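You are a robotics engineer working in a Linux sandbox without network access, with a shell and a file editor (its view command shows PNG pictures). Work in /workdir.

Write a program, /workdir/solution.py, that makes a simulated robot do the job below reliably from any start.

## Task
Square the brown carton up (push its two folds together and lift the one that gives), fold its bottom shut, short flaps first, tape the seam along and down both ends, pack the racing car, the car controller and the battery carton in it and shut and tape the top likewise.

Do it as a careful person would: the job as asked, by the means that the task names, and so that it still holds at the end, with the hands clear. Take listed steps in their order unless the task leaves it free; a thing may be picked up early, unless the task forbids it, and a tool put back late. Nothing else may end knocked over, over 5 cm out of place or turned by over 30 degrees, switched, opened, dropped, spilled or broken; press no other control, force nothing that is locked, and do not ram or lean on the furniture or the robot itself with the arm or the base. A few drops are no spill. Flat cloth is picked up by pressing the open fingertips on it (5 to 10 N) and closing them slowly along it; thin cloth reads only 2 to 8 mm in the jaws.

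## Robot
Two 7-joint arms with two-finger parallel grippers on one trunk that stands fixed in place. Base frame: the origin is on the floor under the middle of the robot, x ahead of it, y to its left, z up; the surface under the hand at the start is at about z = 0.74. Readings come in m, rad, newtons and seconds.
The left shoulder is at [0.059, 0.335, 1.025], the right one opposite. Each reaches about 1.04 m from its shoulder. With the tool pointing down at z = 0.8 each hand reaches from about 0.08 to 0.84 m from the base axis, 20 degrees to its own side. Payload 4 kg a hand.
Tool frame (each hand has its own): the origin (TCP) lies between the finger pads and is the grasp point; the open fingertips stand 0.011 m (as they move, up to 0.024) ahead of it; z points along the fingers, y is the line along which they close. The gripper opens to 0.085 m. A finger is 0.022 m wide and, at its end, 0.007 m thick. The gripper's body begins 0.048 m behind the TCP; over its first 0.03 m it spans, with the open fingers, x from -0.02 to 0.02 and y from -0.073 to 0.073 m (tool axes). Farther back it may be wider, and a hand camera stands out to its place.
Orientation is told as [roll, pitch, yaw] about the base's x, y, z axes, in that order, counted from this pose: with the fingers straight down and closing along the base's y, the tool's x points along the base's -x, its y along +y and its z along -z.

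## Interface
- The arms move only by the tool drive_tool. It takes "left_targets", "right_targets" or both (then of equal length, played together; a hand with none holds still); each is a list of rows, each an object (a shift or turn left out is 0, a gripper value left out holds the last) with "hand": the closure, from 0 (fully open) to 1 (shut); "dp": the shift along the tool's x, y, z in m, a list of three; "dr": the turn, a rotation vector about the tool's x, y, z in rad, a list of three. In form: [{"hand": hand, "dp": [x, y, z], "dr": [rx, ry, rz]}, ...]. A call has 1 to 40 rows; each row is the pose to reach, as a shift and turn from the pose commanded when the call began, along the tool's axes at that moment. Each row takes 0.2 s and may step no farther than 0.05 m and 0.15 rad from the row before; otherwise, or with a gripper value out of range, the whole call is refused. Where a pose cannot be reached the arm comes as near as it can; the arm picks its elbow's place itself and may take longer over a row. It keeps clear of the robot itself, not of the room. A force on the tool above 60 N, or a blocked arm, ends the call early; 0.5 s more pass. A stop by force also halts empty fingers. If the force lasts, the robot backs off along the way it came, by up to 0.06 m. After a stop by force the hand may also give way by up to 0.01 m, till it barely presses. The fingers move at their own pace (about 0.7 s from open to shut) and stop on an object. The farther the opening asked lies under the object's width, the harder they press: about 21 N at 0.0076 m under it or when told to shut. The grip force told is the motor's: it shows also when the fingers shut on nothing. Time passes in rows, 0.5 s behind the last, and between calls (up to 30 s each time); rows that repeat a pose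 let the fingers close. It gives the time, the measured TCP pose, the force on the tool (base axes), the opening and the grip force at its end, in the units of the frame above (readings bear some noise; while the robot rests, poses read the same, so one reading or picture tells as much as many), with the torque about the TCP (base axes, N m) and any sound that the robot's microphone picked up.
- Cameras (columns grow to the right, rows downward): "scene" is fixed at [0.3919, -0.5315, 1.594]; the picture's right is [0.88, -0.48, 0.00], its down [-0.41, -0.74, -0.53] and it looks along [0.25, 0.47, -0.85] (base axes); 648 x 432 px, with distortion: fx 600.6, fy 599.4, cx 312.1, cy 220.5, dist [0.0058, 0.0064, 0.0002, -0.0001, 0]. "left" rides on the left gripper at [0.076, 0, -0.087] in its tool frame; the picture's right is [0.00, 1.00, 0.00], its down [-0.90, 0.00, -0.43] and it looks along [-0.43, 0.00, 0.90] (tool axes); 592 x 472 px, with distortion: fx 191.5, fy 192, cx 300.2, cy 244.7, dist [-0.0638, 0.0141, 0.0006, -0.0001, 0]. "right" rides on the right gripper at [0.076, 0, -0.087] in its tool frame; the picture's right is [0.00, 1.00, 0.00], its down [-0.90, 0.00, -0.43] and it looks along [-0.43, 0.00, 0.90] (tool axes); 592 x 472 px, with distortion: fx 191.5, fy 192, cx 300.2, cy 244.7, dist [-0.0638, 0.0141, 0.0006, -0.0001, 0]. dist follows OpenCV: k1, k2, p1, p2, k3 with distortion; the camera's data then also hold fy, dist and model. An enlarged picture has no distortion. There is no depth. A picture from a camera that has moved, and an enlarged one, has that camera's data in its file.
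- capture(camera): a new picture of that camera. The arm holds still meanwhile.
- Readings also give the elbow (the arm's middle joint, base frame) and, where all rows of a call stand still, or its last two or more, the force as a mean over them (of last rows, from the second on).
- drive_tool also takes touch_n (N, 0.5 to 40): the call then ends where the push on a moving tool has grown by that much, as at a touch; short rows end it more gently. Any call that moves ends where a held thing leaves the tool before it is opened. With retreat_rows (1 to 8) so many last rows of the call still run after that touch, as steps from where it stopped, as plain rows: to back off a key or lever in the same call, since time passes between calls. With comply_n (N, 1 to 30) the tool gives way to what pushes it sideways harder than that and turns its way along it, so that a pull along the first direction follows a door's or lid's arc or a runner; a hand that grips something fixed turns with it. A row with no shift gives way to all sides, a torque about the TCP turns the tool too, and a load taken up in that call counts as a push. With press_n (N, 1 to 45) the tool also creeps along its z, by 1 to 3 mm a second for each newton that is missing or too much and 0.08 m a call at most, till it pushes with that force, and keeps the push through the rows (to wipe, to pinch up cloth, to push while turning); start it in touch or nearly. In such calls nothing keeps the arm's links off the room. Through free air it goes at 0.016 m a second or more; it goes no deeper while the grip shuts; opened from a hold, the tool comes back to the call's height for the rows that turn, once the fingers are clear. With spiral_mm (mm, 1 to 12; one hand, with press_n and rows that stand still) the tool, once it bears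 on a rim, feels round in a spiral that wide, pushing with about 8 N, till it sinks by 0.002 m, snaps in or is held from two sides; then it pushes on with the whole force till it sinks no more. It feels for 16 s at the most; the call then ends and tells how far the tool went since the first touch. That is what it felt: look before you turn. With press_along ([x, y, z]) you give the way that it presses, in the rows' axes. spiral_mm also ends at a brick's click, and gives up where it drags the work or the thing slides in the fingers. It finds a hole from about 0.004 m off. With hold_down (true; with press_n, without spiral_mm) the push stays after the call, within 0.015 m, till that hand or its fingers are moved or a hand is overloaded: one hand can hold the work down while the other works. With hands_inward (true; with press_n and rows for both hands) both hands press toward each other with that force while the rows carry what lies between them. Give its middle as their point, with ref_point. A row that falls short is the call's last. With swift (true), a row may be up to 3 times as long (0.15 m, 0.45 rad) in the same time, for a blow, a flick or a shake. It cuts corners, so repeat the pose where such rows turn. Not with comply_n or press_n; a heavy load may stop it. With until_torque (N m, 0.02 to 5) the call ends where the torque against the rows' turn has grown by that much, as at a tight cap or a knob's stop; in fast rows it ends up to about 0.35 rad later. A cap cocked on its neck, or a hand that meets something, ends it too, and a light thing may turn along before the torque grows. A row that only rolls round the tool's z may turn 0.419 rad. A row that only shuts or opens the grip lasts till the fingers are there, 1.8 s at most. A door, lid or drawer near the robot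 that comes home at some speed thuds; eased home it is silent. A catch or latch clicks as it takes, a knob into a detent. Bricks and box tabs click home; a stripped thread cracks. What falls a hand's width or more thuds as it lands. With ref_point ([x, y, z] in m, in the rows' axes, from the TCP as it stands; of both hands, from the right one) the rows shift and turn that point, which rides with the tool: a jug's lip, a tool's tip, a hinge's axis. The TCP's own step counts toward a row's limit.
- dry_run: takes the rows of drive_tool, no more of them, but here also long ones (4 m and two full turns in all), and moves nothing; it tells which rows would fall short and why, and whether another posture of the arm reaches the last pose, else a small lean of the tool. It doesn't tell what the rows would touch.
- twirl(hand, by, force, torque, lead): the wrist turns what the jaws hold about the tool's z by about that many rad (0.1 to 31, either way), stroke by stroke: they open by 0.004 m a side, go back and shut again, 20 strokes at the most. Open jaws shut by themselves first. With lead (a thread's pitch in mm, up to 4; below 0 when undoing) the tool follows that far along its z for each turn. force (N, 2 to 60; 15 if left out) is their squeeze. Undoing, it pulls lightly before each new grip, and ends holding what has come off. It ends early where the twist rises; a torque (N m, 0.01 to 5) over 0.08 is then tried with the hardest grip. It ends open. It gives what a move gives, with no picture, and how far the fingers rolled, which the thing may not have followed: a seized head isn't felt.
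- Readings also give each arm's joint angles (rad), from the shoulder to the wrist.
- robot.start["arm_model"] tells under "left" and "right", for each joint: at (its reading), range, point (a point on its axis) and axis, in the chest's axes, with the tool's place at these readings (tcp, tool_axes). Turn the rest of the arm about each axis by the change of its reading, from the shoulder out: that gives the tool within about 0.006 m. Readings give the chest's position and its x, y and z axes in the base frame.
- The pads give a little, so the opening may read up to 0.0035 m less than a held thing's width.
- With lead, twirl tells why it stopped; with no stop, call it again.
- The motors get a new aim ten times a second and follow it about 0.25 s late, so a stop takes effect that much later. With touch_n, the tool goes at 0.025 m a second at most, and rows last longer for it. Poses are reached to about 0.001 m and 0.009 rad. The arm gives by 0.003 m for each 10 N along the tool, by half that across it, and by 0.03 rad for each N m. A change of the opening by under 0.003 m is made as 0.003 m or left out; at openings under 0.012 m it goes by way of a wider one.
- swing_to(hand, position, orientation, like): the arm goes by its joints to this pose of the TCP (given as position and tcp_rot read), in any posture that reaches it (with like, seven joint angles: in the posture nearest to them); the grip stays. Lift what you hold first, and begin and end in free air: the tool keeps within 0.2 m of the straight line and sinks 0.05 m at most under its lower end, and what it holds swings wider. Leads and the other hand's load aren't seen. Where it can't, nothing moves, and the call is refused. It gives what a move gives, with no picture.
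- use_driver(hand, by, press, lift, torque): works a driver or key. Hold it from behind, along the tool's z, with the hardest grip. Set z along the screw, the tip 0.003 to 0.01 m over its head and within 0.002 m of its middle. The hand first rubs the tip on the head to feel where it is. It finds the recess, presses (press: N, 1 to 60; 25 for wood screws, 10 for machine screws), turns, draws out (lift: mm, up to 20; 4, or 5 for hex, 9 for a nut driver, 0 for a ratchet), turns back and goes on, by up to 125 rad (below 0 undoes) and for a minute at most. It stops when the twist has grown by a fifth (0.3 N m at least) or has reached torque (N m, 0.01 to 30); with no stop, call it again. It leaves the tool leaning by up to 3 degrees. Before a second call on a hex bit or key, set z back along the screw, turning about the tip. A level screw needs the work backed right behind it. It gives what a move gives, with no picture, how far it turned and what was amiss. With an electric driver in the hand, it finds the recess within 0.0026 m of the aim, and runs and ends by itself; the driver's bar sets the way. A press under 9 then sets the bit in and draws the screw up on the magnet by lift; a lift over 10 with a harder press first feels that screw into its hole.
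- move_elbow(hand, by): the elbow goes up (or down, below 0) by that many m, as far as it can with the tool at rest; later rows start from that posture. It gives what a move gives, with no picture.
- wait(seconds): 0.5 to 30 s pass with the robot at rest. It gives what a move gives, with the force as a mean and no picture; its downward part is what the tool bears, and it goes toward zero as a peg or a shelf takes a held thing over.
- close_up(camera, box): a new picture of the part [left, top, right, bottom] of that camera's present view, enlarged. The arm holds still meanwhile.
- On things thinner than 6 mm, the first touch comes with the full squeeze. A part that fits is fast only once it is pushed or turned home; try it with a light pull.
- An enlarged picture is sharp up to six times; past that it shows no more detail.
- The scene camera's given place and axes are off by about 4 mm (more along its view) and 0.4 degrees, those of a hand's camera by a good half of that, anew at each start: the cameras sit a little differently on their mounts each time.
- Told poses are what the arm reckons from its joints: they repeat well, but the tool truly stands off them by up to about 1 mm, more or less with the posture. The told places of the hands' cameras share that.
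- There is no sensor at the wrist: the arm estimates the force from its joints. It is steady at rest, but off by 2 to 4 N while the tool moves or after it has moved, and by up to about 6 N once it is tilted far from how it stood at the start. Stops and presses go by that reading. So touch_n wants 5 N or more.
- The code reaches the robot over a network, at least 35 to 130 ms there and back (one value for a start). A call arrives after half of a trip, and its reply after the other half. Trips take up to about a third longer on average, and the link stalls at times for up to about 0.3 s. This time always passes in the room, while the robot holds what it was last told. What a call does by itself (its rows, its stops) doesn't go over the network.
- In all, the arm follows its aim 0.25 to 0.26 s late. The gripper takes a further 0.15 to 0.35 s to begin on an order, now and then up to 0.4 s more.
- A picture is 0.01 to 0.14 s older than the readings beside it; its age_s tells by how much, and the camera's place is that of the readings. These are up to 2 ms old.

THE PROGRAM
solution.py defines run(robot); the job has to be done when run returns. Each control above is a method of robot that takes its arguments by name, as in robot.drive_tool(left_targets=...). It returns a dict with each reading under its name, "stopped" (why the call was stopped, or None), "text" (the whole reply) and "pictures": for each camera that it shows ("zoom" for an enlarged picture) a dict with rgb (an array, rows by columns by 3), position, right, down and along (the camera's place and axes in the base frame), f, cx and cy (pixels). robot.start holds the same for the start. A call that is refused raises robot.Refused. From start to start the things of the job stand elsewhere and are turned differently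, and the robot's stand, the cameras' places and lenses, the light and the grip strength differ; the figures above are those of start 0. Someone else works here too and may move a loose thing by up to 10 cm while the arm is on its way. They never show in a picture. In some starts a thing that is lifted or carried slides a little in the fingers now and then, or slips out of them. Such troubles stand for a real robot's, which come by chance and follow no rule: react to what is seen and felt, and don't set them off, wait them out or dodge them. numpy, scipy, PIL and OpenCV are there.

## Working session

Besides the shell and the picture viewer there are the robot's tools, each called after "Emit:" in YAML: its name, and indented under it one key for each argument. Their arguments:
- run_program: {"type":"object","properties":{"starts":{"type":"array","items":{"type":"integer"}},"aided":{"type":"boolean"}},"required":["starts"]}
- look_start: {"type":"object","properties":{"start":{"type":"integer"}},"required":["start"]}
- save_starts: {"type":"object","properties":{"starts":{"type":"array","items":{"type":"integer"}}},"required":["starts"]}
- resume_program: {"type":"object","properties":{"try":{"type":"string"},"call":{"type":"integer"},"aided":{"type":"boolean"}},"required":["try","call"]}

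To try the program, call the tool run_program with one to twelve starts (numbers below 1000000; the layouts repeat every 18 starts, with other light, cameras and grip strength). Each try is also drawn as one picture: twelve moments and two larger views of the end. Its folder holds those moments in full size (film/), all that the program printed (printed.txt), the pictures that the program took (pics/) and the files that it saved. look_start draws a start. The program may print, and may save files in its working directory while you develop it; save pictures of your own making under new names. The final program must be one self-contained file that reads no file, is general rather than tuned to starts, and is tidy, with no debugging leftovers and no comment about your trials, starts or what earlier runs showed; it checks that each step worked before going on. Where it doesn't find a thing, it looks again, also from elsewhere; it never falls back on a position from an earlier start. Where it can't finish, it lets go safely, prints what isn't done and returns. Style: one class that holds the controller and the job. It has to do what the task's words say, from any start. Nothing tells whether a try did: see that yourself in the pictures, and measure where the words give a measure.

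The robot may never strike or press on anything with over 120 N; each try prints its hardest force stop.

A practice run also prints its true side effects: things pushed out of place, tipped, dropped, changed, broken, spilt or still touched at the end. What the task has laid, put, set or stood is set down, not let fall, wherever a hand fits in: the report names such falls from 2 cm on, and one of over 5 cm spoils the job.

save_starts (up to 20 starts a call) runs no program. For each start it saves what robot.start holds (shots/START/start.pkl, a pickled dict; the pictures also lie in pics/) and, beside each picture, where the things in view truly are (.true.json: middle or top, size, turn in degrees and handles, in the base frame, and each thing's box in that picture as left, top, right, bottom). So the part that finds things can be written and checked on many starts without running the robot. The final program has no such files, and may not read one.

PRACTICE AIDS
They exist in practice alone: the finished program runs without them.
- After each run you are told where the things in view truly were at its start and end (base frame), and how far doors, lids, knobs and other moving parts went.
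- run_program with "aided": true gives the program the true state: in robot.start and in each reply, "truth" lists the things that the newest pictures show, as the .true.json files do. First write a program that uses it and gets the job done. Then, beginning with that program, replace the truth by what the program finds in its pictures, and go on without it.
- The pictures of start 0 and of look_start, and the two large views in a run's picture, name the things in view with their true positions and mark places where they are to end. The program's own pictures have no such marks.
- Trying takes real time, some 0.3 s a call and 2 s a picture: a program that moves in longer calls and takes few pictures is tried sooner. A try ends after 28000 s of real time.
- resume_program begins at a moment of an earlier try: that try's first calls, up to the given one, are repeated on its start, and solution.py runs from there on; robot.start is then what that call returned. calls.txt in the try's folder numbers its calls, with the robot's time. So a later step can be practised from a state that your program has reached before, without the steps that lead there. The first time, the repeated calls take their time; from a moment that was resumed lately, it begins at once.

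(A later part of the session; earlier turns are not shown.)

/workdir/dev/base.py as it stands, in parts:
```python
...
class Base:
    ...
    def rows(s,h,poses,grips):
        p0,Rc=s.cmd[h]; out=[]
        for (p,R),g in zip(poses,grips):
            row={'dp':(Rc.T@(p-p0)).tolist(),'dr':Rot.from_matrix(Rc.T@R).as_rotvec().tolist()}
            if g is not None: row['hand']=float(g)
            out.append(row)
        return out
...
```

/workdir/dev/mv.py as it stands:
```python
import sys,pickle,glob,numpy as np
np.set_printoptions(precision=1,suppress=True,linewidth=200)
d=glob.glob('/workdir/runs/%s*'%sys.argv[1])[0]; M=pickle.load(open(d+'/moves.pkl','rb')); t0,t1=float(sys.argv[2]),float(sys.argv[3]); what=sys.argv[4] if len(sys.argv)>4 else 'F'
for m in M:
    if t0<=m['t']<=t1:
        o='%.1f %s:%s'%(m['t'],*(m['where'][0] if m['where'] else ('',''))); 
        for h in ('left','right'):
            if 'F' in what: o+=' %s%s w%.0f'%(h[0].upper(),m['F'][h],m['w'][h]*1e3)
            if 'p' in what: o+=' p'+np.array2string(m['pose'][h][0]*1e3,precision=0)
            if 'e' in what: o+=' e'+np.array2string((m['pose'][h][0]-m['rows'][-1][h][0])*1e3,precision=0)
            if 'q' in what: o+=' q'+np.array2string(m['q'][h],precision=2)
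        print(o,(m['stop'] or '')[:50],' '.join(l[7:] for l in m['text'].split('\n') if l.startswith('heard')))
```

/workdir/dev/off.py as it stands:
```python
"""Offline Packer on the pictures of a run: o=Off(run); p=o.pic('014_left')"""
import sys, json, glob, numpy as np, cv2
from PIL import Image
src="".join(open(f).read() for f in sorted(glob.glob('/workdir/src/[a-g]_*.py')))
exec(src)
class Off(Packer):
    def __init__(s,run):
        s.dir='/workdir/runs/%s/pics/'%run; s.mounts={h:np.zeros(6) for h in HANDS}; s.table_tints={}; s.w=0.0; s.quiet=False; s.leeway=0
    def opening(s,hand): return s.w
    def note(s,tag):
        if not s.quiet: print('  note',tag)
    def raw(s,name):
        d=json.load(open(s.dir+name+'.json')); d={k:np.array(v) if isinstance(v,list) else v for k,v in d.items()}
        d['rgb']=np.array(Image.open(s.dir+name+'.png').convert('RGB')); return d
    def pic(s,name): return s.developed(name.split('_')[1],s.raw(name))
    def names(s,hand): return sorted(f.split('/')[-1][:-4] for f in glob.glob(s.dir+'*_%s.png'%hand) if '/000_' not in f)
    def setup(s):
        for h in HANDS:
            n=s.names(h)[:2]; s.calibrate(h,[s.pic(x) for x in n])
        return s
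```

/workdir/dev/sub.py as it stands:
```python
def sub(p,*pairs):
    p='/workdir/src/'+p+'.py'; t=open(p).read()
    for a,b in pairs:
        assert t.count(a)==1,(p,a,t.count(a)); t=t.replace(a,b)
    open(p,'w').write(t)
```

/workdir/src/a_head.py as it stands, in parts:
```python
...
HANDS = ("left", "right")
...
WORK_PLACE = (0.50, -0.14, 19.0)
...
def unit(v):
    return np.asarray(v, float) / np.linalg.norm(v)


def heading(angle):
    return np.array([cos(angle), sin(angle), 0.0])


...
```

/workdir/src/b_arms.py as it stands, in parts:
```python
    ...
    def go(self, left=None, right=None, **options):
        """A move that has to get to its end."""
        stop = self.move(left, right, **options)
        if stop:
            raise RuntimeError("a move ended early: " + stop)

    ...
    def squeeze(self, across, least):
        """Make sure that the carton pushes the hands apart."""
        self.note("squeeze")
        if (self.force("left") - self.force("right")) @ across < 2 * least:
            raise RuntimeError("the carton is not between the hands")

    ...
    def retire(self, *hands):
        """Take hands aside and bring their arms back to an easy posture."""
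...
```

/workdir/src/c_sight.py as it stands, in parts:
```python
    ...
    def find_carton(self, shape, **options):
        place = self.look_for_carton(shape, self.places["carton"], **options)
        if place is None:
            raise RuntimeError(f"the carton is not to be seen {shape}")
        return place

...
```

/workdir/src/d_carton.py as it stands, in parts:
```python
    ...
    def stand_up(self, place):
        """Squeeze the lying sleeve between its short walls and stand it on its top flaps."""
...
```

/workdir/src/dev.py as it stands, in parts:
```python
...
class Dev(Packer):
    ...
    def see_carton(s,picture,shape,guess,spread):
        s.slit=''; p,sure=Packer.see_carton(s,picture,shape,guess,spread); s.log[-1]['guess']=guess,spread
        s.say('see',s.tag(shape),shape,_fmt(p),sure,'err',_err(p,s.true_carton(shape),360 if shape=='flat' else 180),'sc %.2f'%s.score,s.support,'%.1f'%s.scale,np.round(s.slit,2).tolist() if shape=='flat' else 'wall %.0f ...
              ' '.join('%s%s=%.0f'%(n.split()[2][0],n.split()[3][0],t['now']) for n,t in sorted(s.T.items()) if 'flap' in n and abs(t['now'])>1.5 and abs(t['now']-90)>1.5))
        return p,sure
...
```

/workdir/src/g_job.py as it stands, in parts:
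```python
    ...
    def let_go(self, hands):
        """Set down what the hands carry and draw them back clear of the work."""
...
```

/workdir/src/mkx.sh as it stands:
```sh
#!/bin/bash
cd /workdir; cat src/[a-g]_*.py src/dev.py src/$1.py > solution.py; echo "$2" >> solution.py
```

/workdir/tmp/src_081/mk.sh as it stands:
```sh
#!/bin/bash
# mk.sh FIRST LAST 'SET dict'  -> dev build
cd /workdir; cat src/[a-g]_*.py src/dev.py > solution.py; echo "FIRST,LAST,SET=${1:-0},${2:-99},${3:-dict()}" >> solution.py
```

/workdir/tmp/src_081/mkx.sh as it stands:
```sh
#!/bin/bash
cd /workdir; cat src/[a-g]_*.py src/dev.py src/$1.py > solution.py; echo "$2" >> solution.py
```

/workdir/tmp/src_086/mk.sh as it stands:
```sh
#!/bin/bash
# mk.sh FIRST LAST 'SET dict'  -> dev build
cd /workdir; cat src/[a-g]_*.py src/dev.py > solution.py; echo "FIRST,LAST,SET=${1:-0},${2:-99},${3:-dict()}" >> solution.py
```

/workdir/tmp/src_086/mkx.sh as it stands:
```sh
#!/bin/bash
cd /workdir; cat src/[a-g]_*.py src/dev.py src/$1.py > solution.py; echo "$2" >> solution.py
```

```bash
cd /workdir; cat runs/098*/dev.txt | cut -c1-200; python3 dev/rs.py 094_start109 164.4 2 4 '' x5 'DROP=0.45' | cut -c1-300
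```

```text
t191 STEP stand_carton
t193 see #0 lying 0.521 -0.094 89 True err [21.2 45.4  0.4] sc 0.90 [ 2.  6. 11. 12.] -2.8 wall 91 z 0.876 
t194 see #1 lying 0.519 -0.082 103 False err [18.8 58.  14.1] sc 0.81 [3. 4. 4. 5.] -0.3 wall 91 z 0.876 
t200 see #2 lying 0.511 -0.178 179 True err [ 10.8 -38.6 -89.7] sc 1.12 [ 6. 12. 12. 12.] 0.7 wall 91 z 0.876 
t202 see #3 lying 0.527 -0.092 179 True err [ 26.6  47.3 -89.5] sc 1.06 [ 6.  8. 12. 12.] 2.2 wall 91 z 0.876 
t206 see #4 lying 0.515 -0.126 179 True err [ 14.6  13.8 -89.9] sc 0.94 [ 0.  8. 12. 12.] 1.9 wall 91 z 0.876 
t207 see #5 lying 0.539 -0.174 180 True err [ 39.1 -34.6 -89.4] sc 0.93 [ 2. 10. 12. 12.] -1.2 wall 91 z 0.876 
t213 see #6 lying 0.513 -0.085 179 True err [ 13.2  54.3 -90. ] sc 1.09 [ 3.  9. 11. 11.] 1.8 wall 91 z 0.876 
t215 see #7 lying 0.539 -0.092 179 True err [ 38.6  47.3 -89.9] sc 1.14 [ 6.  9. 12. 12.] -1.9 wall 91 z 0.876 
t221 see #8 standing 0.501 -0.138 90 True err [1.2 1.4 0.8] sc 1.46 [10. 11. 12. 12.] -0.8 wall 91 z 0.876 
t222 see #9 standing 0.501 -0.140 90 True err [ 0.5 -0.1  0.9] sc 1.46 [11. 11. 12. 12.] -0.7 wall 91 z 0.876 
t222 STEP fold
t223 see #10 standing 0.501 -0.139 90 True err [0.8 1.  0.8] sc 1.46 [10. 12. 12. 12.] -0.4 wall 91 z 0.876 
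t224 see #11 standing 0.500 -0.140 90 True err [-0.1 -0.6  1. ] sc 1.45 [11. 12. 12. 12.] -0.5 wall 91 z 0.876 
t233    pinch L [-0.2  1.3 -0.9] R [1.7 1.2 0.6] w 3.6 0.0 
t246 see #12 standing 0.500 -0.142 20 True err [ 0.5 -0.2  0.2] sc 1.47 [11. 12. 12. 12.] 0.5 wall 89 z 0.876 
t247 see #13 standing 0.500 -0.141 20 True err [0.8 0.7 0.5] sc 1.45 [12. 12. 12. 12.] 0.2 wall 89 z 0.876 
t272    r90 L [ 1.5 -0.7  3.4] R [-2.5 -0.8 14.8] w 85.2 0.0 
t274    presses L [0.2 0.4 0.2] R [-3.2 -1.5 15.4] w 85.2 0.0 
t284    presses L [-1.4  3.  17.9] R [-1.7 -2.9 13.5] w 54.9 0.0 
t294 see #14 bottom up 0.501 -0.146 21 True err [ 1.6 -0.1  0.3] sc 1.15 [ 4. 12. 12. 12.] -0.6 wall 90 z 0.876 
call (73, 164.4) {'racing car':(0.375,0.49,0,),'car controller':(0.375,0.4,0,),'battery carton':(0.375,0.31,0,),'tape gun':(0.5958,-0.5845,5.6413,'plate',),'carton':(0.4768,-0.1232,91.4906,)} ['racing car', 'car controller', 'battery carton']
```

Emit:
resume_program:
  try: "094_start109"
  call: 73
  aided: true

```text
start 109: the program ran to its end; ended at 321 s after 70 calls; force stops 0; side effects: none; picture: runs/099_start109/film.png
truly, at the start (base frame, m): brown carton middle [0.553, -0.21, 0.742], turned -81.0 degrees; racing car middle [0.396, 0.012, 0.758], turned 32.0 degrees; brown carton inside top [0.508, -0.217, 0.828], turned -81.0 degrees; car controller middle [0.534, 0.037, 0.756], turned -92.0 degrees; battery carton middle [0.606, 0.02, 0.766], turned 26.0 degrees; brown carton back bottom flap middle [0.485, -0.392, 0.752], turned to 0.0 degrees (shut 90.0, open 0.0); brown carton right bottom flap middle [0.494, -0.426, 0.745], turned to -0.0 degrees (shut 90.0, open 0.0); brown carton front bottom flap middle [0.46, -0.224, 0.742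], turned to 0.0 degrees (shut 90.0, open 0.0); brown carton left bottom flap middle [0.458, -0.189, 0.749], turned to 0.0 degrees (shut 90.0, open 0.0); brown carton back wall middle [0.578, -0.378, 0.752], turned to 178.0 degrees (shut 90.0, open 0.0); spoiler middle [0.565, 0.205, 0.771], turned -90.0 degrees; brown carton right wall middle [0.583, -0.413, 0.745], turned to 2.0 degrees (shut 90.0, open 0.0); brown carton left wall middle [0.547, -0.175, 0.749], turned to 2.0 degrees (shut 90.0, open 0.0); lamp bar middle [0.52, 0.278, 0.76], turned -90.0 degrees; brown carton back top flap middle [0.671, -0.364, 0.752], turned to 0.0 degrees (shut 90.0, open 0.0); brown carton right top flap middle [0.672, -0.399, 0.745], turned to -0.0 degrees (shut 90.0, open 0.0)
truly, at the end (base frame, m): brown carton middle [0.464, -0.062, 0.876], turned -161.0 degrees; racing car middle [0.378, 0.49, 0.758], turned 0.0 degrees; brown carton inside top [0.493, -0.144, 0.921], turned -161.0 degrees; car controller middle [0.376, 0.4, 0.756], turned 179.0 degrees; battery carton middle [0.374, 0.31, 0.766], turned 0.0 degrees; spoiler middle [0.565, 0.205, 0.771], turned -90.0 degrees; lamp bar middle [0.52, 0.278, 0.76], turned -90.0 degrees; aerial tube middle [0.6, 0.335, 0.818], turned -90.0 degrees; brown carton back bottom flap middle [0.511, -0.194, 0.954], turned to 51.9 degrees (shut 90.0, open 0.0); bumper middle [0.52, 0.342, 0.762], turned -90.0 degrees; brown carton back wall middle [0.522, -0.226, 0.876], turned to 90.1 degrees (shut 90.0, open 0.0); bumper middle [0.52, 0.392, 0.762], turned -90.0 degrees; brown carton right bottom flap middle [0.419, -0.17, 0.925], turned to 87.5 degrees (shut 90.0, open 0.0); brown carton front bottom flap middle [0.476, -0.094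, 0.954], turned to 51.5 degrees (shut 90.0, open 0.0); truck body middle [0.693, 0.285, 0.784], turned -90.0 degrees; red tape gun middle [0.594, -0.586, 0.769], turned 5.0 degrees
truly, parts that move: brown carton back bottom flap turns from 90 (shut) to 0 (open) degrees: 0 at the start, -1.4 to 90.3 on the way, 51.9 at the end; brown carton right bottom flap turns from 90 (shut) to 0 (open) degrees: -0 at the start, -0 to 91.2 on the way, 87.5 at the end; brown carton front bottom flap turns from 90 (shut) to 0 (open) degrees: 0 at the start, -1.5 to 90.3 on the way, 51.5 at the end; brown carton left bottom flap turns from 90 (shut) to 0 (open) degrees: 0 at the start, 0 to 91.1 on the way, 87.4 at the end; brown carton back wall turns from 90 (shut) to 0 (open) degrees: 178 at the start, 47.4 to 178 on the way, 90.1 at the end; brown carton right wall turns from 90 (shut) to 0 (open) degrees: 2 at the start, 2 to 132.6 on the way, 89.9 at the end; brown carton left wall turns from 90 (shut) to 0 (open) degrees: 2 at the start, 2 to 132.6 on the way, 89.9 at the end; brown carton back top flap turns from 90 (shut) to 0 (open) degrees: 0 at the start, -1.4 to 1.7 on the way, 0.7 at the end
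t189 Trouble: dropped on purpose
The carton is packed and taped.
t321
```

```bash
cd /workdir; cat runs/099*/dev.txt | cut -c1-200
```

```text
t164 STEP stand_carton
t165 see #0 lying 0.477 -0.124 92 True err [-0.6 -5.2  0.4] sc 1.48 [12. 12. 12. 12.] 0.5 wall 87 z 0.828 
t167 see #1 lying 0.476 -0.124 92 True err [-1.5 -5.2  0.4] sc 1.47 [10. 11. 12. 12.] 0.7 wall 87 z 0.828 
t180    squeeze L [-2.2 25.  -0.1] R [ -0.7 -25.9   3.6] w 52.8 61.6 
t187   STOP [('stand_up', 984)] stopped in row 1 (left hand): the held thing 
t189 TROUBLE dropped on purpose [('stand_carton', 1447), ('stand_up', 984)]
t198 STEP stand_carton
t202 see #3 lying 0.458 -0.136 93 True err [-0.1 -4.9  0.2] sc 1.47 [12. 12. 12. 12.] 0.5 wall 87 z 0.828 
t203 see #4 lying 0.459 -0.136 93 True err [ 1.6 -4.8  0.5] sc 1.25 [ 6. 12. 12. 12.] -0.7 wall 87 z 0.828 
t218    squeeze L [-2.3 25.4 -1.7] R [ -0.4 -22.6   3.5] w 60.5 61.6 
t228   STOP [('stand_up', 986)] stopped in row 5 (left hand): the held thing 
t238 see #5 standing 0.505 -0.139 93 True err [1.4 0.4 0.9] sc 1.46 [10. 12. 12. 12.] -0.4 wall 91 z 0.876 
t239 see #6 standing 0.504 -0.141 93 True err [ 0.9 -1.2  1.2] sc 1.44 [10. 12. 12. 12.] -0.7 wall 91 z 0.876 
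t239 STEP fold
t240 see #7 standing 0.504 -0.139 93 True err [1.2 0.9 1. ] sc 1.47 [11. 11. 12. 12.] -0.6 wall 91 z 0.876 
t241 see #8 standing 0.504 -0.141 93 True err [ 0.4 -1.2  1.2] sc 1.45 [12. 12. 12. 12.] -0.7 wall 91 z 0.876 
t250    pinch L [-0.4  0.4 -1. ] R [0.1 0.9 1.2] w 3.6 0.0 
t264 see #9 standing 0.499 -0.141 19 True err [ 0.7 -0.7  0.1] sc 1.48 [11. 12. 12. 12.] 0.6 wall 89 z 0.876 
t265 see #10 standing 0.500 -0.141 20 True err [ 1.2 -0.1  0.4] sc 1.45 [10. 12. 12. 12.] 0.2 wall 89 z 0.876 
t291    r90 L [1.4 0.1 3.5] R [-2.4  2.  14.9] w 85.2 0.0 
t292    presses L [-0.5  0.9 -0.2] R [-3.4  0.4 14.7] w 85.2 0.0 
t304    presses L [-1.4  3.3 16.7] R [-3.  -2.  15.7] w 58.0 0.0 
t312 see #11 bottom up 0.503 -0.144 20 True err [ 1.  -0.2  0.9] sc 1.18 [ 6. 12. 12. 12.] -0.8 wall 91 z 0.876 bt=2
t317   STOP [('let_go', 1536)] left hand out of reach, approached as far as the arm can: row 3 (row 3: the arm would meet the other arm; short by 0.007 m and 0.0 rad)
```

```bash
cd /workdir; python3 dev/rs.py 087_start97 423 5 6 '' x5 'DROP=0.25' | cut -c1-100
```

```text
call (192, 421.2) {'racing car':(0.375,0.49,0,),'car controller':(0.375,0.4,0,),'battery carton':(0.
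```

Emit:
resume_program:
  try: "087_start97"
  call: 192
  aided: true

```text
start 97: the program ran to its end; ended at 587 s after 69 calls; force stops 0; side effects: parcel back bottom is still touched; parcel front bottom is still touched; picture: runs/100_start97/film.png
truly, at the start (base frame, m): racing car middle [0.557, 0.139, 0.758], turned 8.0 degrees; brown carton inside top [0.525, -0.042, 0.828], turned -139.0 degrees; car controller middle [0.733, 0.003, 0.756], turned 105.0 degrees; battery carton middle [0.844, 0.135, 0.766], turned 151.0 degrees; brown carton back wall middle [0.426, -0.187, 0.752], turned to 178.0 degrees (shut 90.0, open 0.0); brown carton right wall middle [0.399, -0.21, 0.745], turned to 2.0 degrees (shut 90.0, open 0.0); brown carton back bottom flap middle [0.364, -0.116, 0.752], turned to 0.0 degrees (shut 90.0, open 0.0); brown carton back top flap middle [0.487, -0.258, 0.752], turned to 0.0 degrees (shut 90.0, open 0.0); brown carton right bottom flap middle [0.34, -0.142, 0.745], turned to -0.0 degrees (shut 90.0, open 0.0); brown carton right top flap middle [0.458, -0.278, 0.745], turned to -0.0 degrees (shut 90.0, open 0.0); brown carton front bottom flap middle [0.493, -0.005, 0.742], turned to 0.0 degrees (shut 90.0, open 0.0); brown carton left wall middle [0.581, -0.052, 0.749], turned to 2.0 degrees (shut 90.0, open 0.0); brown carton left bottom flap middle [0.522, 0.015, 0.749], turned to 0.0 degrees (shut 90.0, open 0.0); brown carton front top flap middle [0.616, -0.146, 0.742], turned to 0.0 degrees (shut 90.0, open 0.0); brown carton left top flap middle [0.64, -0.12, 0.749], turned to 0.0 degrees (shut 90.0, open 0.0); spoiler middle [0.665, 0.255, 0.771], turned -90.0 degrees
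truly, at the end (base frame, m): brown carton middle [0.184, -0.157, 0.792], turned 21.0 degrees; racing car middle [0.379, 0.488, 0.758], turned 0.0 degrees; brown carton inside top [0.216, -0.238, 0.748], turned 21.0 degrees; car controller middle [0.373, 0.401, 0.756], turned 0.0 degrees; battery carton middle [0.374, 0.31, 0.766], turned 0.0 degrees; brown carton back top flap middle [0.246, -0.318, 0.887], turned to 1.2 degrees (shut 90.0, open 0.0); spoiler middle [0.665, 0.255, 0.771], turned -90.0 degrees; lamp bar middle [0.62, 0.328, 0.76], turned -90.0 degrees; bumper middle [0.62, 0.392, 0.762], turned -90.0 degrees; brown carton right top flap middle [0.328, -0.194, 0.883], turned to 0.8 degrees (shut 90.0, open 0.0); aerial tube middle [0.7, 0.385, 0.818], turned -90.0 degrees; brown carton back wall middle [0.247, -0.319, 0.793], turned to 90.1 degrees (shut 90.0, open 0.0); bumper middle [0.62, 0.442, 0.762], turned -90.0 degrees; red tape gun middle [0.685, -0.569, 0.769], turned 9.0 degrees; brown carton right wall middle [0.329, -0.194, 0.793], turned to 89.9 degrees (shut 90.0, open 0.0); truck body middle [0.793, 0.335, 0.784], turned -90.0 degrees
truly, parts that move: brown carton back wall turns from 90 (shut) to 0 (open) degrees: 178 at the start, 90 to 178 on the way, 90.1 at the end; brown carton right wall turns from 90 (shut) to 0 (open) degrees: 2 at the start, 2 to 90 on the way, 89.9 at the end; brown carton back bottom flap turns from 90 (shut) to 0 (open) degrees: 0 at the start, 0 to 90.3 on the way, 90.2 at the end; brown carton back top flap turns from 90 (shut) to 0 (open) degrees: 0 at the start, 0 to 1.6 on the way, 1.2 at the end; brown carton right bottom flap turns from 90 (shut) to 0 (open) degrees: -0 at the start, -0 to 90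 on the way, 89.9 at the end; brown carton right top flap turns from 90 (shut) to 0 (open) degrees: -0 at the start, -0 to 0.9 on the way, 0.8 at the end; brown carton front bottom flap turns from 90 (shut) to 0 (open) degrees: 0 at the start, 0 to 90.3 on the way, 90.2 at the end; brown carton left wall turns from 90 (shut) to 0 (open) degrees: 2 at the start, 2 to 90 on the way, 89.9 at the end
t454 Trouble: dropped on purpose
t515 Trouble: the carton is not to be seen on end
t574 Trouble: the carton is not to be seen on end
Not done: turn it over
t586
```

```bash
cd /workdir; cat runs/100*/dev.txt | cut -c1-170; python3 dev/rs.py 087_start97 423 5 6 '' x5 'DROP=0.73' | cut -c1-100
```

```text
t421 STEP turn
t427 see #0 bottom up 0.497 -0.142 20 True err [-2.   0.6  0.2] sc 1.49 [12. 12. 12. 12.] 1.3 wall 90 z 0.876 
t429 see #1 bottom up 0.497 -0.142 19 True err [-2.2  0.5 -0.1] sc 1.49 [10. 12. 12. 12.] 1.0 wall 90 z 0.876 
t447    squeeze L [-10.8  23.    1.9] R [  8.6 -21.2  -1.6] w 62.1 62.4 
t452   STOP [('turn_over', 1027)] stopped in row 1 (right hand): the held thing
t454 TROUBLE dropped on purpose [('turn', 1504), ('turn_over', 1027)]
t463 STEP turn
t468 see #3 bottom up 0.381 -0.026 4 False err ? sc 0.51 [10. 12. 12. 12.] 1.0 wall 0 z 0.000 
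t469 see #4 bottom up 0.384 -0.026 4 False err ? sc 0.51 [10. 12. 12. 12.] 1.0 wall 0 z 0.000 
t475 see #5 bottom up 0.568 0.147 23 False err ? sc 0.70 [0. 1. 4. 6.] 2.6 wall 0 z 0.000 
t482 see #6 bottom up 0.312 -0.158 -56 False err ? sc 0.77 [ 0.  2.  4. 10.] -2.1 wall 0 z 0.000 
t488 see #7 bottom up 0.250 -0.006 109 False err ? sc 0.75 [0. 2. 4. 7.] -4.0 wall 0 z 0.000 
t495 see #8 on end 0.412 -0.031 4 False err ? sc 0.61 [0. 2. 4. 7.] -4.0 wall 0 z 0.000 
t496 see #9 on end 0.412 -0.031 4 False err ? sc 0.61 [0. 2. 4. 7.] -4.0 wall 0 z 0.000 
t502 see #10 on end 0.312 -0.183 21 False err ? sc 0.80 [ 1.  3. 10. 10.] 1.8 wall 0 z 0.000 
t508 see #11 on end 0.258 -0.043 112 False err ? sc 0.78 [ 0.  0.  1. 10.] 0.0 wall 0 z 0.000 
t515 see #12 on end 0.333 -0.175 23 False err ? sc 0.84 [ 3.  5.  8. 10.] -1.1 wall 0 z 0.000 
t515 TROUBLE the carton is not to be seen on end [('turn', 1500)]
t522 STEP turn
t527 see #14 bottom up 0.384 -0.023 4 False err ? sc 0.52 [ 3.  5.  8. 10.] -1.1 wall 0 z 0.000 
t528 see #15 bottom up 0.384 -0.026 4 False err ? sc 0.52 [ 3.  5.  8. 10.] -1.1 wall 0 z 0.000 
t534 see #16 bottom up 0.567 0.138 22 False err ? sc 0.70 [0. 0. 4. 7.] -0.0 wall 0 z 0.000 
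t541 see #17 bottom up 0.312 -0.156 -58 False err ? sc 0.77 [ 0.  3.  4. 11.] -1.0 wall 0 z 0.000 
t548 see #18 bottom up 0.303 -0.195 26 False err ? sc 0.73 [1. 2. 6. 7.] -1.6 wall 0 z 0.000 
t554 see #19 on end 0.412 -0.031 4 False err ? sc 0.61 [1. 2. 6. 7.] -1.6 wall 0 z 0.000 
t555 see #20 on end 0.411 -0.030 6 False err ? sc 0.61 [1. 2. 6. 7.] -1.6 wall 0 z 0.000 
t561 see #21 on end 0.310 -0.182 21 False err ? sc 0.82 [ 2.  2. 10. 11.] 2.6 wall 0 z 0.000 
t568 see #22 on end 0.257 -0.043 -68 False err ? sc 0.78 [ 0.  0.  1. 10.] -0.0 wall 0 z 0.000 
t574 see #23 on end 0.333 -0.176 21 False err ? sc 0.84 [ 3.  6.  9. 10.] -1.0 wall 0 z 0.000 
t574 TROUBLE the carton is not to be seen on end [('turn', 1500)]
call (192, 421.2) {'racing car':(0.375,0.49,0,),'car controller':(0.375,0.4,0,),'battery carton':(0.
```

Emit:
resume_program:
  try: "087_start97"
  call: 192
  aided: true

```text
start 97: the program ran to its end; ended at 493 s after 36 calls; force stops 0; side effects: none; picture: runs/101_start97/film.png
truly, at the start (base frame, m): racing car middle [0.557, 0.139, 0.758], turned 8.0 degrees; brown carton inside top [0.525, -0.042, 0.828], turned -139.0 degrees; car controller middle [0.733, 0.003, 0.756], turned 105.0 degrees; battery carton middle [0.844, 0.135, 0.766], turned 151.0 degrees; brown carton back wall middle [0.426, -0.187, 0.752], turned to 178.0 degrees (shut 90.0, open 0.0); brown carton right wall middle [0.399, -0.21, 0.745], turned to 2.0 degrees (shut 90.0, open 0.0); brown carton back bottom flap middle [0.364, -0.116, 0.752], turned to 0.0 degrees (shut 90.0, open 0.0); brown carton back top flap middle [0.487, -0.258, 0.752], turned to 0.0 degrees (shut 90.0, open 0.0); brown carton right bottom flap middle [0.34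, -0.142, 0.745], turned to -0.0 degrees (shut 90.0, open 0.0); brown carton right top flap middle [0.458, -0.278, 0.745], turned to -0.0 degrees (shut 90.0, open 0.0); brown carton front bottom flap middle [0.493, -0.005, 0.742], turned to 0.0 degrees (shut 90.0, open 0.0); brown carton left wall middle [0.581, -0.052, 0.749], turned to 2.0 degrees (shut 90.0, open 0.0); brown carton left bottom flap middle [0.522, 0.015, 0.749], turned to 0.0 degrees (shut 90.0, open 0.0); brown carton front top flap middle [0.616, -0.146, 0.742], turned to 0.0 degrees (shut 90.0, open 0.0); brown carton left top flap middle [0.64, -0.12, 0.749], turned to 0.0 degrees (shut 90.0, open 0.0); spoiler middle [0.665, 0.255, 0.771], turned -90.0 degrees
truly, at the end (base frame, m): brown carton middle [0.376, -0.096, 0.792], turned 20.0 degrees; racing car middle [0.379, 0.488, 0.758], turned 0.0 degrees; brown carton inside top [0.406, -0.177, 0.748], turned 20.0 degrees; car controller middle [0.373, 0.401, 0.756], turned 0.0 degrees; battery carton middle [0.374, 0.31, 0.766], turned 0.0 degrees; brown carton back top flap middle [0.436, -0.258, 0.886], turned to 1.0 degrees (shut 90.0, open 0.0); spoiler middle [0.665, 0.255, 0.771], turned -90.0 degrees; lamp bar middle [0.62, 0.328, 0.76], turned -90.0 degrees; brown carton back wall middle [0.436, -0.259, 0.792], turned to 90.0 degrees (shut 90.0, open 0.0); brown carton left top flap middle [0.292, -0.22, 0.882], turned to -0.3 degrees (shut 90.0, open 0.0); bumper middle [0.62, 0.392, 0.762], turned -90.0 degrees; aerial tube middle [0.7, 0.385, 0.818], turned -90.0 degrees; brown carton front top flap middle [0.376, -0.096, 0.886], turned to -0.0 degrees (shut 90.0, open 0.0); bumper middle [0.62, 0.442, 0.762], turned -90.0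 degrees; brown carton right top flap middle [0.52, -0.135, 0.882], turned to 0.4 degrees (shut 90.0, open 0.0); red tape gun middle [0.685, -0.569, 0.769], turned 9.0 degrees
truly, parts that move: brown carton back wall turns from 90 (shut) to 0 (open) degrees: 178 at the start, 90 to 178 on the way, 90 at the end; brown carton right wall turns from 90 (shut) to 0 (open) degrees: 2 at the start, 2 to 90 on the way, 90 at the end; brown carton back bottom flap turns from 90 (shut) to 0 (open) degrees: 0 at the start, 0 to 90.3 on the way, 90.2 at the end; brown carton back top flap turns from 90 (shut) to 0 (open) degrees: 0 at the start, 0 to 1.6 on the way, 1 at the end; brown carton right bottom flap turns from 90 (shut) to 0 (open) degrees: -0 at the start, -0 to 90 on the way, 89.9 at the end; brown carton right top flap turns from 90 (shut) to 0 (open) degrees: -0 at the start, -0.1 to 0.4 on the way, 0.4 at the end; brown carton front bottom flap turns from 90 (shut) to 0 (open) degrees: 0 at the start, 0 to 90.3 on the way, 90.2 at the end; brown carton left wall turns from 90 (shut) to 0 (open) degrees: 2 at the start, 2 to 90 on the way, 90 at the end
t457 Trouble: dropped on purpose
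The carton is packed and taped.
t493
```

```bash
cd /workdir; cat runs/101*/dev.txt | cut -c1-170
```

```text
t421 STEP turn
t428 see #0 bottom up 0.497 -0.142 20 True err [-1.7  0.6  0.2] sc 1.49 [11. 12. 12. 12.] 1.0 wall 90 z 0.876 
t429 see #1 bottom up 0.496 -0.142 19 True err [-2.6  1.1 -0.1] sc 1.50 [ 8. 12. 12. 12.] 1.1 wall 90 z 0.876 
t447    squeeze L [-12.7  21.5   3.4] R [  7.9 -21.1  -1.9] w 61.5 62.4 
t455   STOP [('turn_over', 1027)] stopped in row 1 (left hand): the held thing 
t457 TROUBLE dropped on purpose [('turn', 1504), ('turn_over', 1027)]
t466 STEP turn
t469 see #3 bottom up 0.404 -0.176 20 True err [-2.   2.1 -0.4] sc 1.47 [11. 12. 12. 12.] 0.6 wall 90 z 0.792 
t471 see #4 bottom up 0.404 -0.176 20 True err [-1.9  1.7  0.2] sc 1.49 [11. 12. 12. 12.] 0.1 wall 90 z 0.792 
t472 see #5 bottom up 0.405 -0.176 20 True err [-1.5  1.7 -0. ] sc 1.49 [11. 12. 12. 12.] 0.0 wall 90 z 0.792 
t476 tape #6 -1 False [-1. -1.  3. -6. -3. -7.  3.  1.  2.]
t477 tape #7 -1 False [-4. -1. -8. -7. -8. -9.  6.  2.  3.]
t485 see #8 open 0.404 -0.176 20 True err [-1.6  1.3  0.1] sc 1.49 [11. 12. 12. 12.] 0.8 wall 90 z 0.792 
t486 see #9 open 0.405 -0.177 20 True err [-1.1  1.   0. ] sc 1.49 [12. 12. 12. 12.] 0.7 wall 90 z 0.792 
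```

View /workdir/runs/100_start97/film.png

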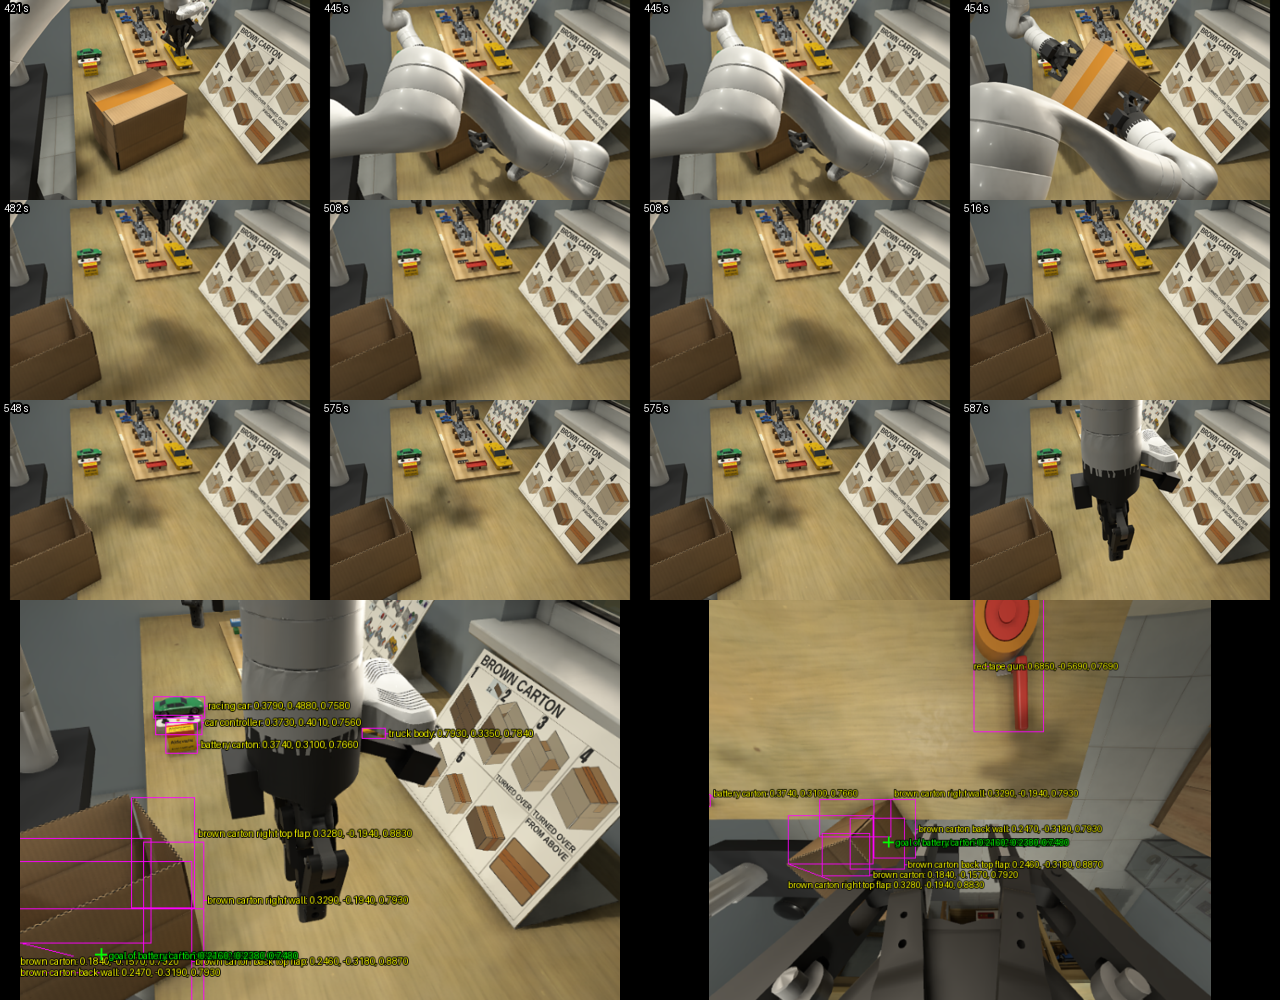

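```bash
cd /workdir; python3 dev/mv.py 100 445 470 Fp; ls runs/100*/pics | head -30
```

```text
447.0 turn_over:1024 L[-10.8  23.    1.9] w62 p[463. -40. 883.] R[  8.6 -21.2  -1.6] w62 p[ 536. -246.  884.]  
448.4 turn_over:1026 L[-8.4 18.8 -4.8] w62 p[464. -40. 948.] R[  8.7 -20.4  -2.8] w62 p[ 535. -246.  953.]  
450.9 turn_over:1027 L[-7.8 23.4  0. ] w62 p[463. -40. 945.] R[  8.3 -21.5  -4. ] w62 p[ 532. -246.  948.]  
452.1 turn_over:1027 L[-0.7  1.6 -0.4] w59 p[458. -39. 947.] R[ 0.5 -0.6 -5.1] w64 p[ 531. -245.  949.] stopped in row 1 (right hand): the held thing left 
452.9 turn_over:1027 L[-1.5  0.6 -2. ] w59 p[457. -39. 949.] R[ 0.8 -0.4 -4.9] w60 p[ 530. -246.  949.]  
455.7 let_go:1534 L[ 0.2 -1.2  0.1] w79 p[458. -40. 949.] R[-0.1  1.1 -4.6] w80 p[ 530. -246.  949.]  
457.2 let_go:1535 L[ 0.  -0.2 -2.5] w79 p[443. -15. 954.] R[-0.3  1.7 -4.1] w80 p[ 534. -275.  954.]  thud
458.8 let_go:1536 L[ 0.  -1.7 -2. ] w79 p[ 442.  -15. 1080.] R[-0.7  2.3 -2.5] w80 p[ 534. -275. 1081.]  
463.2 retire:414 L[ 0.4 -1.  -0.8] w79 p[ 460.  241. 1060.] R[-0.7  1.  -0.2] w80 p[ 460. -480. 1080.]  
467.6 look_for_carton:832 L[ 2.7  0.  -0.6] w79 p[ 461.  240. 1060.] R[ 1.2  0.1 -0.1] w0 p[ 521. -214. 1153.]  
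468.7 look_for_carton:832 L[ 2.6 -0.1 -0.6] w79 p[ 460.  240. 1060.] R[1.  0.1 0. ] w0 p[ 521. -214. 1153.]  
233_right.json
233_right.png
235_right.json
235_right.png
237_right.json
237_right.png
248_scene.json
248_scene.png
254_right.json
254_right.png
256_right.json
256_right.png
258_right.json
258_right.png
261_right.json
261_right.png
263_right.json
263_right.png
265_right.json
265_right.png
267_right.json
267_right.png
269_right.json
269_right.png
272_right.json
272_right.png
274_right.json
274_right.png
275_scene.json
275_scene.png
```

```bash
cd /workdir; grep -n "squeez" src/*.py | grep -v "squeeze)\|squeeze,\|squeezes"; python3 - <<'EOF'
import sys; sys.path.insert(0,'dev')
from sub import sub
sub('b_arms',('''        The robot also reports a held thing gone when open fingers leave what they pressed on,
        so a loss is judged by the opening, unless the hands are squeezing something between them.
''','''        The robot also reports a held thing gone when it has only slid, or when open fingers leave what they
        pressed on. So a loss is judged by the opening, or by the force if both hands are squeezing it.
'''),('''                if squeezing or "held thing" not in stop:
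''','''                if "held thing" not in stop:
'''),('''len(rows) - 1)
''','''len(rows) - 1)
                if squeezing:
                    self.go(**rows[done])
                    self.squeeze(9)
'''),('''    def squeeze(self, across, least):
        """Make sure that the carton pushes the hands apart."""
''','''    def squeeze(self, least):
        """Make sure that the carton pushes the hands apart."""
        across = unit(self.goal["left"][0] - self.goal["right"][0])
'''))
sub('d_carton',('self.squeeze(s, 20)','self.squeeze(20)'),('self.squeeze(s, 9)','self.squeeze(9)'),('self.squeeze(heading(place[2] + 90), 9)','self.squeeze(9)'),('self.squeeze(heading(WORK_PLACE[2] + 90), 5)','self.squeeze(5)'))
EOF
cd dev; python3 - <<'EOF'
from off import *
o=Off('093_start109'); o.quiet=True; o.setup()
print(o.mounts,o.table_tints)
p,_=o.see_carton(o.pic('094_right'),'lying',(0.477,-0.12,91),16); print(p)
p,_=o.see_carton(o.pic('097_right'),'lying',p,16); print(p)
EOF
cat ../runs/093_start109/pics/097_right.json | head -c 600
```

```text
src/b_arms.py:101:    def move(self, left=None, right=None, step=0.04, jaws=None, squeezing=False, **options):
src/b_arms.py:106:        so a loss is judged by the opening, unless the hands are squeezing something between them.
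src/b_arms.py:127:                if squeezing or "held thing" not in stop:
src/b_arms.py:174:    def squeeze(self, across, least):
src/b_arms.py:176:        self.note("squeeze")
src/b_arms.py:181:        """Take what is squeezed between the hands through pairs of their poses."""
src/b_arms.py:182:        self.go(*map(list, zip(*pairs)), step=step, squeezing=True)
src/d_carton.py:43:            along = (LONG + SHORT) / 2 - squeeze + BOARD * sin(angle) - (height - 0.001) * cos(angle) / sin(angle)
src/d_carton.py:60:        self.squeeze(s, 20)
src/d_carton.py:88:        self.squeeze(s, 9)
src/d_carton.py:131:        self.squeeze(heading(place[2] + 90), 9)
src/d_carton.py:134:        self.squeeze(heading(WORK_PLACE[2] + 90), 5)
{'left': array([-0.00045106,  0.00132799,  0.00060879,  0.00708559,  0.00432139,
        0.00124534]), 'right': array([-0.00050033,  0.0007657 ,  0.00034615,  0.00104234, -0.00053758,
       -0.0002552 ])} {'left': array([0.13363823, 0.3768563 , 4.8515954 ], dtype=float32), 'right': array([0.24381019, 0.43390512, 4.757353  ], dtype=float32)}
(np.float64(0.475628794030759), np.float64(-0.11845547833100095), np.float64(90.08065055285051))
(np.float64(0.4755145320498146), np.float64(-0.11835364451201766), np.float64(90.02309127509714))
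{"position": [0.474, -0.1187, 1.2426], "right": [0.0027, -1.0, -0.0053], "down": [-0.9037, -0.0047, 0.4281], "along": [-0.4281, 0.0035, -0.9037], "f": 191.5, "cx": 300.2, "cy": 244.7, "fy": 192.0, "dist": [-0.0638, 0.0141, 0.0006, -0.0001, 0], "model": "radial", "age_s": 0.032}
```

```bash
cd /workdir; cat > src/x7.py <<'EOF'

_drive=Dev.drive; _skip=[4]
def _drive2(s,rows,jaws,options):
    if _skip[0]:
        _skip[0]-=1; s.aim=rows[-1]; return None
    return _drive(s,rows,jaws,options)
Dev.drive=_drive2
_do=Dev.do_job
def _do2(s):
    try: s.stand_up((0.4755145,-0.1183536,90.02309))
    except RuntimeError as e: print('E',e); s.let_go(HANDS)
    s.places['carton']=(0.5,-0.14,90); s.retire(*HANDS); s.find_carton('standing')
Dev.do_job=_do2
EOF
python3 dev/rs.py 094_start109 185 2 3 '' x7 | cut -c1-60
```

```text
call (79, 181.3) {'racing car':(0.375,0.49,0,),'car controll
```

Emit:
resume_program:
  try: "093_start109"
  call: 79
  aided: true

```text
start 109: the program crashed; ended at 220 s after 22 calls; force stops 0; side effects: none; picture: runs/102_start109/film.png
truly, at the start (base frame, m): brown carton middle [0.553, -0.21, 0.742], turned -81.0 degrees; racing car middle [0.396, 0.012, 0.758], turned 32.0 degrees; brown carton inside top [0.508, -0.217, 0.828], turned -81.0 degrees; car controller middle [0.534, 0.037, 0.756], turned -92.0 degrees; battery carton middle [0.606, 0.02, 0.766], turned 26.0 degrees; brown carton back bottom flap middle [0.485, -0.392, 0.752], turned to 0.0 degrees (shut 90.0, open 0.0); brown carton right bottom flap middle [0.494, -0.426, 0.745], turned to -0.0 degrees (shut 90.0, open 0.0); brown carton front bottom flap middle [0.46, -0.224, 0.742], turned to 0.0 degrees (shut 90.0, open 0.0); brown carton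 left bottom flap middle [0.458, -0.189, 0.749], turned to 0.0 degrees (shut 90.0, open 0.0); brown carton back wall middle [0.578, -0.378, 0.752], turned to 178.0 degrees (shut 90.0, open 0.0); spoiler middle [0.565, 0.205, 0.771], turned -90.0 degrees; brown carton right wall middle [0.583, -0.413, 0.745], turned to 2.0 degrees (shut 90.0, open 0.0); brown carton left wall middle [0.547, -0.175, 0.749], turned to 2.0 degrees (shut 90.0, open 0.0); lamp bar middle [0.52, 0.278, 0.76], turned -90.0 degrees; brown carton back top flap middle [0.671, -0.364, 0.752], turned to 0.0 degrees (shut 90.0, open 0.0); brown carton right top flap middle [0.672, -0.399, 0.745], turned to -0.0 degrees (shut 90.0, open 0.0)
truly, at the end (base frame, m): brown carton middle [0.407, -0.132, 0.876], turned -105.0 degrees; racing car middle [0.377, 0.491, 0.758], turned 0.0 degrees; brown carton inside top [0.491, -0.154, 0.921], turned -105.0 degrees; car controller middle [0.376, 0.4, 0.756], turned 180.0 degrees; battery carton middle [0.374, 0.31, 0.766], turned 0.0 degrees; brown carton back bottom flap middle [0.58, -0.149, 0.97], turned to 0.0 degrees (shut 90.0, open 0.0); brown carton left bottom flap middle [0.525, -0.023, 0.966], turned to 0.0 degrees (shut 90.0, open 0.0); brown carton front bottom flap middle [0.407, -0.132, 0.97], turned to 0.1 degrees (shut 90.0, open 0.0); brown carton right bottom flap middle [0.462, -0.258, 0.966], turned to 0.0 degrees (shut 90.0, open 0.0); brown carton back wall middle [0.58, -0.149, 0.876], turned to 80.4 degrees (shut 90.0, open 0.0); brown carton left wall middle [0.525, -0.023, 0.876], turned to 99.6 degrees (shut 90.0, open 0.0); spoiler middle [0.565, 0.205, 0.771], turned -90.0 degrees; lamp bar middle [0.52, 0.278, 0.76],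 turned -90.0 degrees; aerial tube middle [0.6, 0.335, 0.818], turned -90.0 degrees; bumper middle [0.52, 0.342, 0.762], turned -90.0 degrees; brown carton right wall middle [0.462, -0.258, 0.876], turned to 99.6 degrees (shut 90.0, open 0.0)
truly, parts that move: brown carton back bottom flap turns from 90 (shut) to 0 (open) degrees: 0 at the start, 0 to 0 on the way, 0 at the end; brown carton right bottom flap turns from 90 (shut) to 0 (open) degrees: -0 at the start, -0 to -0 on the way, 0 at the end; brown carton front bottom flap turns from 90 (shut) to 0 (open) degrees: 0 at the start, 0 to 0.1 on the way, 0.1 at the end; brown carton left bottom flap turns from 90 (shut) to 0 (open) degrees: 0 at the start, 0 to 0 on the way, 0 at the end; brown carton back wall turns from 90 (shut) to 0 (open) degrees: 178 at the start, 47.2 to 178 on the way, 80.4 at the end; brown carton right wall turns from 90 (shut) to 0 (open) degrees: 2 at the start, 2 to 132.8 on the way, 99.6 at the end; brown carton left wall turns from 90 (shut) to 0 (open) degrees: 2 at the start, 2 to 132.8 on the way, 99.6 at the end; brown carton back top flap turns from 90 (shut) to 0 (open) degrees: 0 at the start, 0 to 0 on the way, 0 at the end
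E the carton is not between the hands
Traceback (most recent call last):
  File "solution.py", line 1643, in run
    s.do_job(); print('t%.0f'%s.state['t'])
    ~~~~~~~~^^
  File "solution.py", line 1657, in _do2
    s.places['carton']=(0.5,-0.14,90); s.retire(*HANDS); s.find_carton('standing')
                                                         ~~~~~~~~~~~~~^^^^^^^^^^^^
  File "solution.py", line 847, in find_carton
    raise RuntimeError(f"the carton is not to be seen {shape}")
RuntimeError: the carton is not to be seen standing
```

```bash
cd /workdir; cat runs/102*/dev.txt | cut -c1-170; python3 dev/mv.py 102 0 999 Fp
```

```text
t176    squeeze L [-1.7 23.7 -3.5] R [ -0.9 -23.7  -0.5] w 59.2 59.2 
t182   STOP [('stand_up', 988)] stopped in row 19 (right hand): the held thin
t183    squeeze L [-0.8 13.  -2.3] R [ -0.4 -13.1   0.2] w 53.2 59.5 
t185   STOP [('stand_up', 989)] stopped in row 5 (left hand): the held thing 
t187    squeeze L [-0.2  4.6  0. ] R [-1.3 -5.   3.4] w 62.4 59.2 
t199 see #0 standing 0.495 -0.135 75 False err [1.5 4.8 0.8] sc 1.22 [ 3.  5. 12. 12.] -0.4 wall 100 z 0.876 
t200 see #1 standing 0.496 -0.134 75 True err [1.7 5.4 0.8] sc 1.22 [ 5.  6. 12. 12.] -0.7 wall 100 z 0.876 
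t201 see #2 standing 0.505 -0.097 77 True err [10.9 42.7  2.1] sc 1.13 [ 6.  6.  9. 11.] 0.2 wall 100 z 0.876 
t206 see #3 standing 0.496 -0.134 75 True err [2.2 5.1 1. ] sc 1.19 [ 3.  7. 11. 12.] -0.3 wall 100 z 0.876 
t208 see #4 standing 0.499 -0.123 75 True err [ 5.4 16.8  0.7] sc 1.26 [ 4. 11. 12. 12.] -0.5 wall 100 z 0.876 
t213 see #5 standing 0.494 -0.139 75 False err [0.2 0.3 0.9] sc 1.16 [ 3.  3. 12. 12.] -0.3 wall 100 z 0.876 
t220 see #6 standing 0.495 -0.137 76 False err [1.6 2.  1.5] sc 1.15 [ 4.  5. 12. 12.] -0.9 wall 100 z 0.876 
181.8 stand_up:988 L[-0.7  4.3 -2.5] w70 p[533.   2. 912.] R[-1.3 -2.7  1.6] w57 p[ 529. -282.  914.] stopped in row 19 (right hand): the held thing lef 
183.3 stand_up:988 L[-0.8 13.  -2.3] w53 p[530.  -1. 912.] R[ -0.4 -13.1   0.2] w60 p[ 528. -280.  913.]  
183.3 stand_up:988 L[-0.8 13.  -2.3] w53 p[530.  -1. 912.] R[ -0.4 -13.1   0.2] w60 p[ 528. -280.  913.]  
185.3 stand_up:989 L[-0.8  4.3 -2.8] w60 p[529.  -6. 884.] R[-1.  -4.5  3.4] w59 p[ 529. -275.  887.] stopped in row 5 (left hand): the held thing left  
186.6 stand_up:989 L[-0.2  4.6  0. ] w62 p[529.  -8. 873.] R[-1.3 -5.   3.4] w59 p[ 529. -273.  873.]  
188.3 let_go:1538 L[-1.7  3.9 -0.6] w81 p[528.  -8. 873.] R[-0.8 -3.6  2. ] w80 p[ 528. -272.  872.]  
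189.6 let_go:1539 L[-1.4  0.5 -1.4] w80 p[527.  20. 882.] R[-0.9 -0.3  0.9] w79 p[ 528. -299.  881.]  
191.9 let_go:1540 L[-0.2  0.8 -0.6] w80 p[ 527.   20. 1080.] R[-0.4 -1.   1.4] w79 p[ 527. -299. 1080.]  
196.2 retire:418 L[-0.8  0.6 -1.9] w80 p[ 458.  239. 1060.] R[ 1.3  2.1 -0.2] w79 p[ 460. -478. 1080.]  
196.2 retire:418 L[-0.8  0.6 -1.9] w80 p[ 458.  239. 1060.] R[ 1.3  2.1 -0.2] w79 p[ 460. -478. 1080.]  
198.7 look_for_carton:836 L[-0.6  0.5 -1.9] w80 p[ 459.  239. 1060.] R[1.2 0.  0.8] w0 p[ 424. -138. 1152.]  
199.7 look_for_carton:836 L[-0.5  0.5 -1.9] w80 p[ 459.  239. 1060.] R[1.  0.5 0.8] w0 p[ 424. -138. 1152.]  
200.8 look_for_carton:838 L[-0.9  0.7 -1.8] w80 p[ 459.  239. 1060.] R[0.  1.9 1.4] w0 p[ 459. -189. 1152.]  
206.1 look_for_carton:836 L[-1.   0.6 -1.8] w80 p[ 459.  239. 1060.] R[1.  1.1 2.7] w0 p[ 568. -152. 1153.]  
207.8 look_for_carton:838 L[-1.1  1.4 -1.8] w80 p[ 459.  239. 1060.] R[3.3 0.1 1. ] w0 p[ 522. -191. 1152.]  
213.4 look_for_carton:836 L[-0.6  1.6 -1.9] w80 p[ 459.  239. 1060.] R[ 1.7 -0.5  1.7] w0 p[ 432.  -75. 1153.]  
219.9 look_for_carton:836 L[-1.7  1.8 -0.9] w80 p[ 459.  239. 1060.] R[-0.8  2.5  1.1] w0 p[ 569. -102. 1156.]  
```

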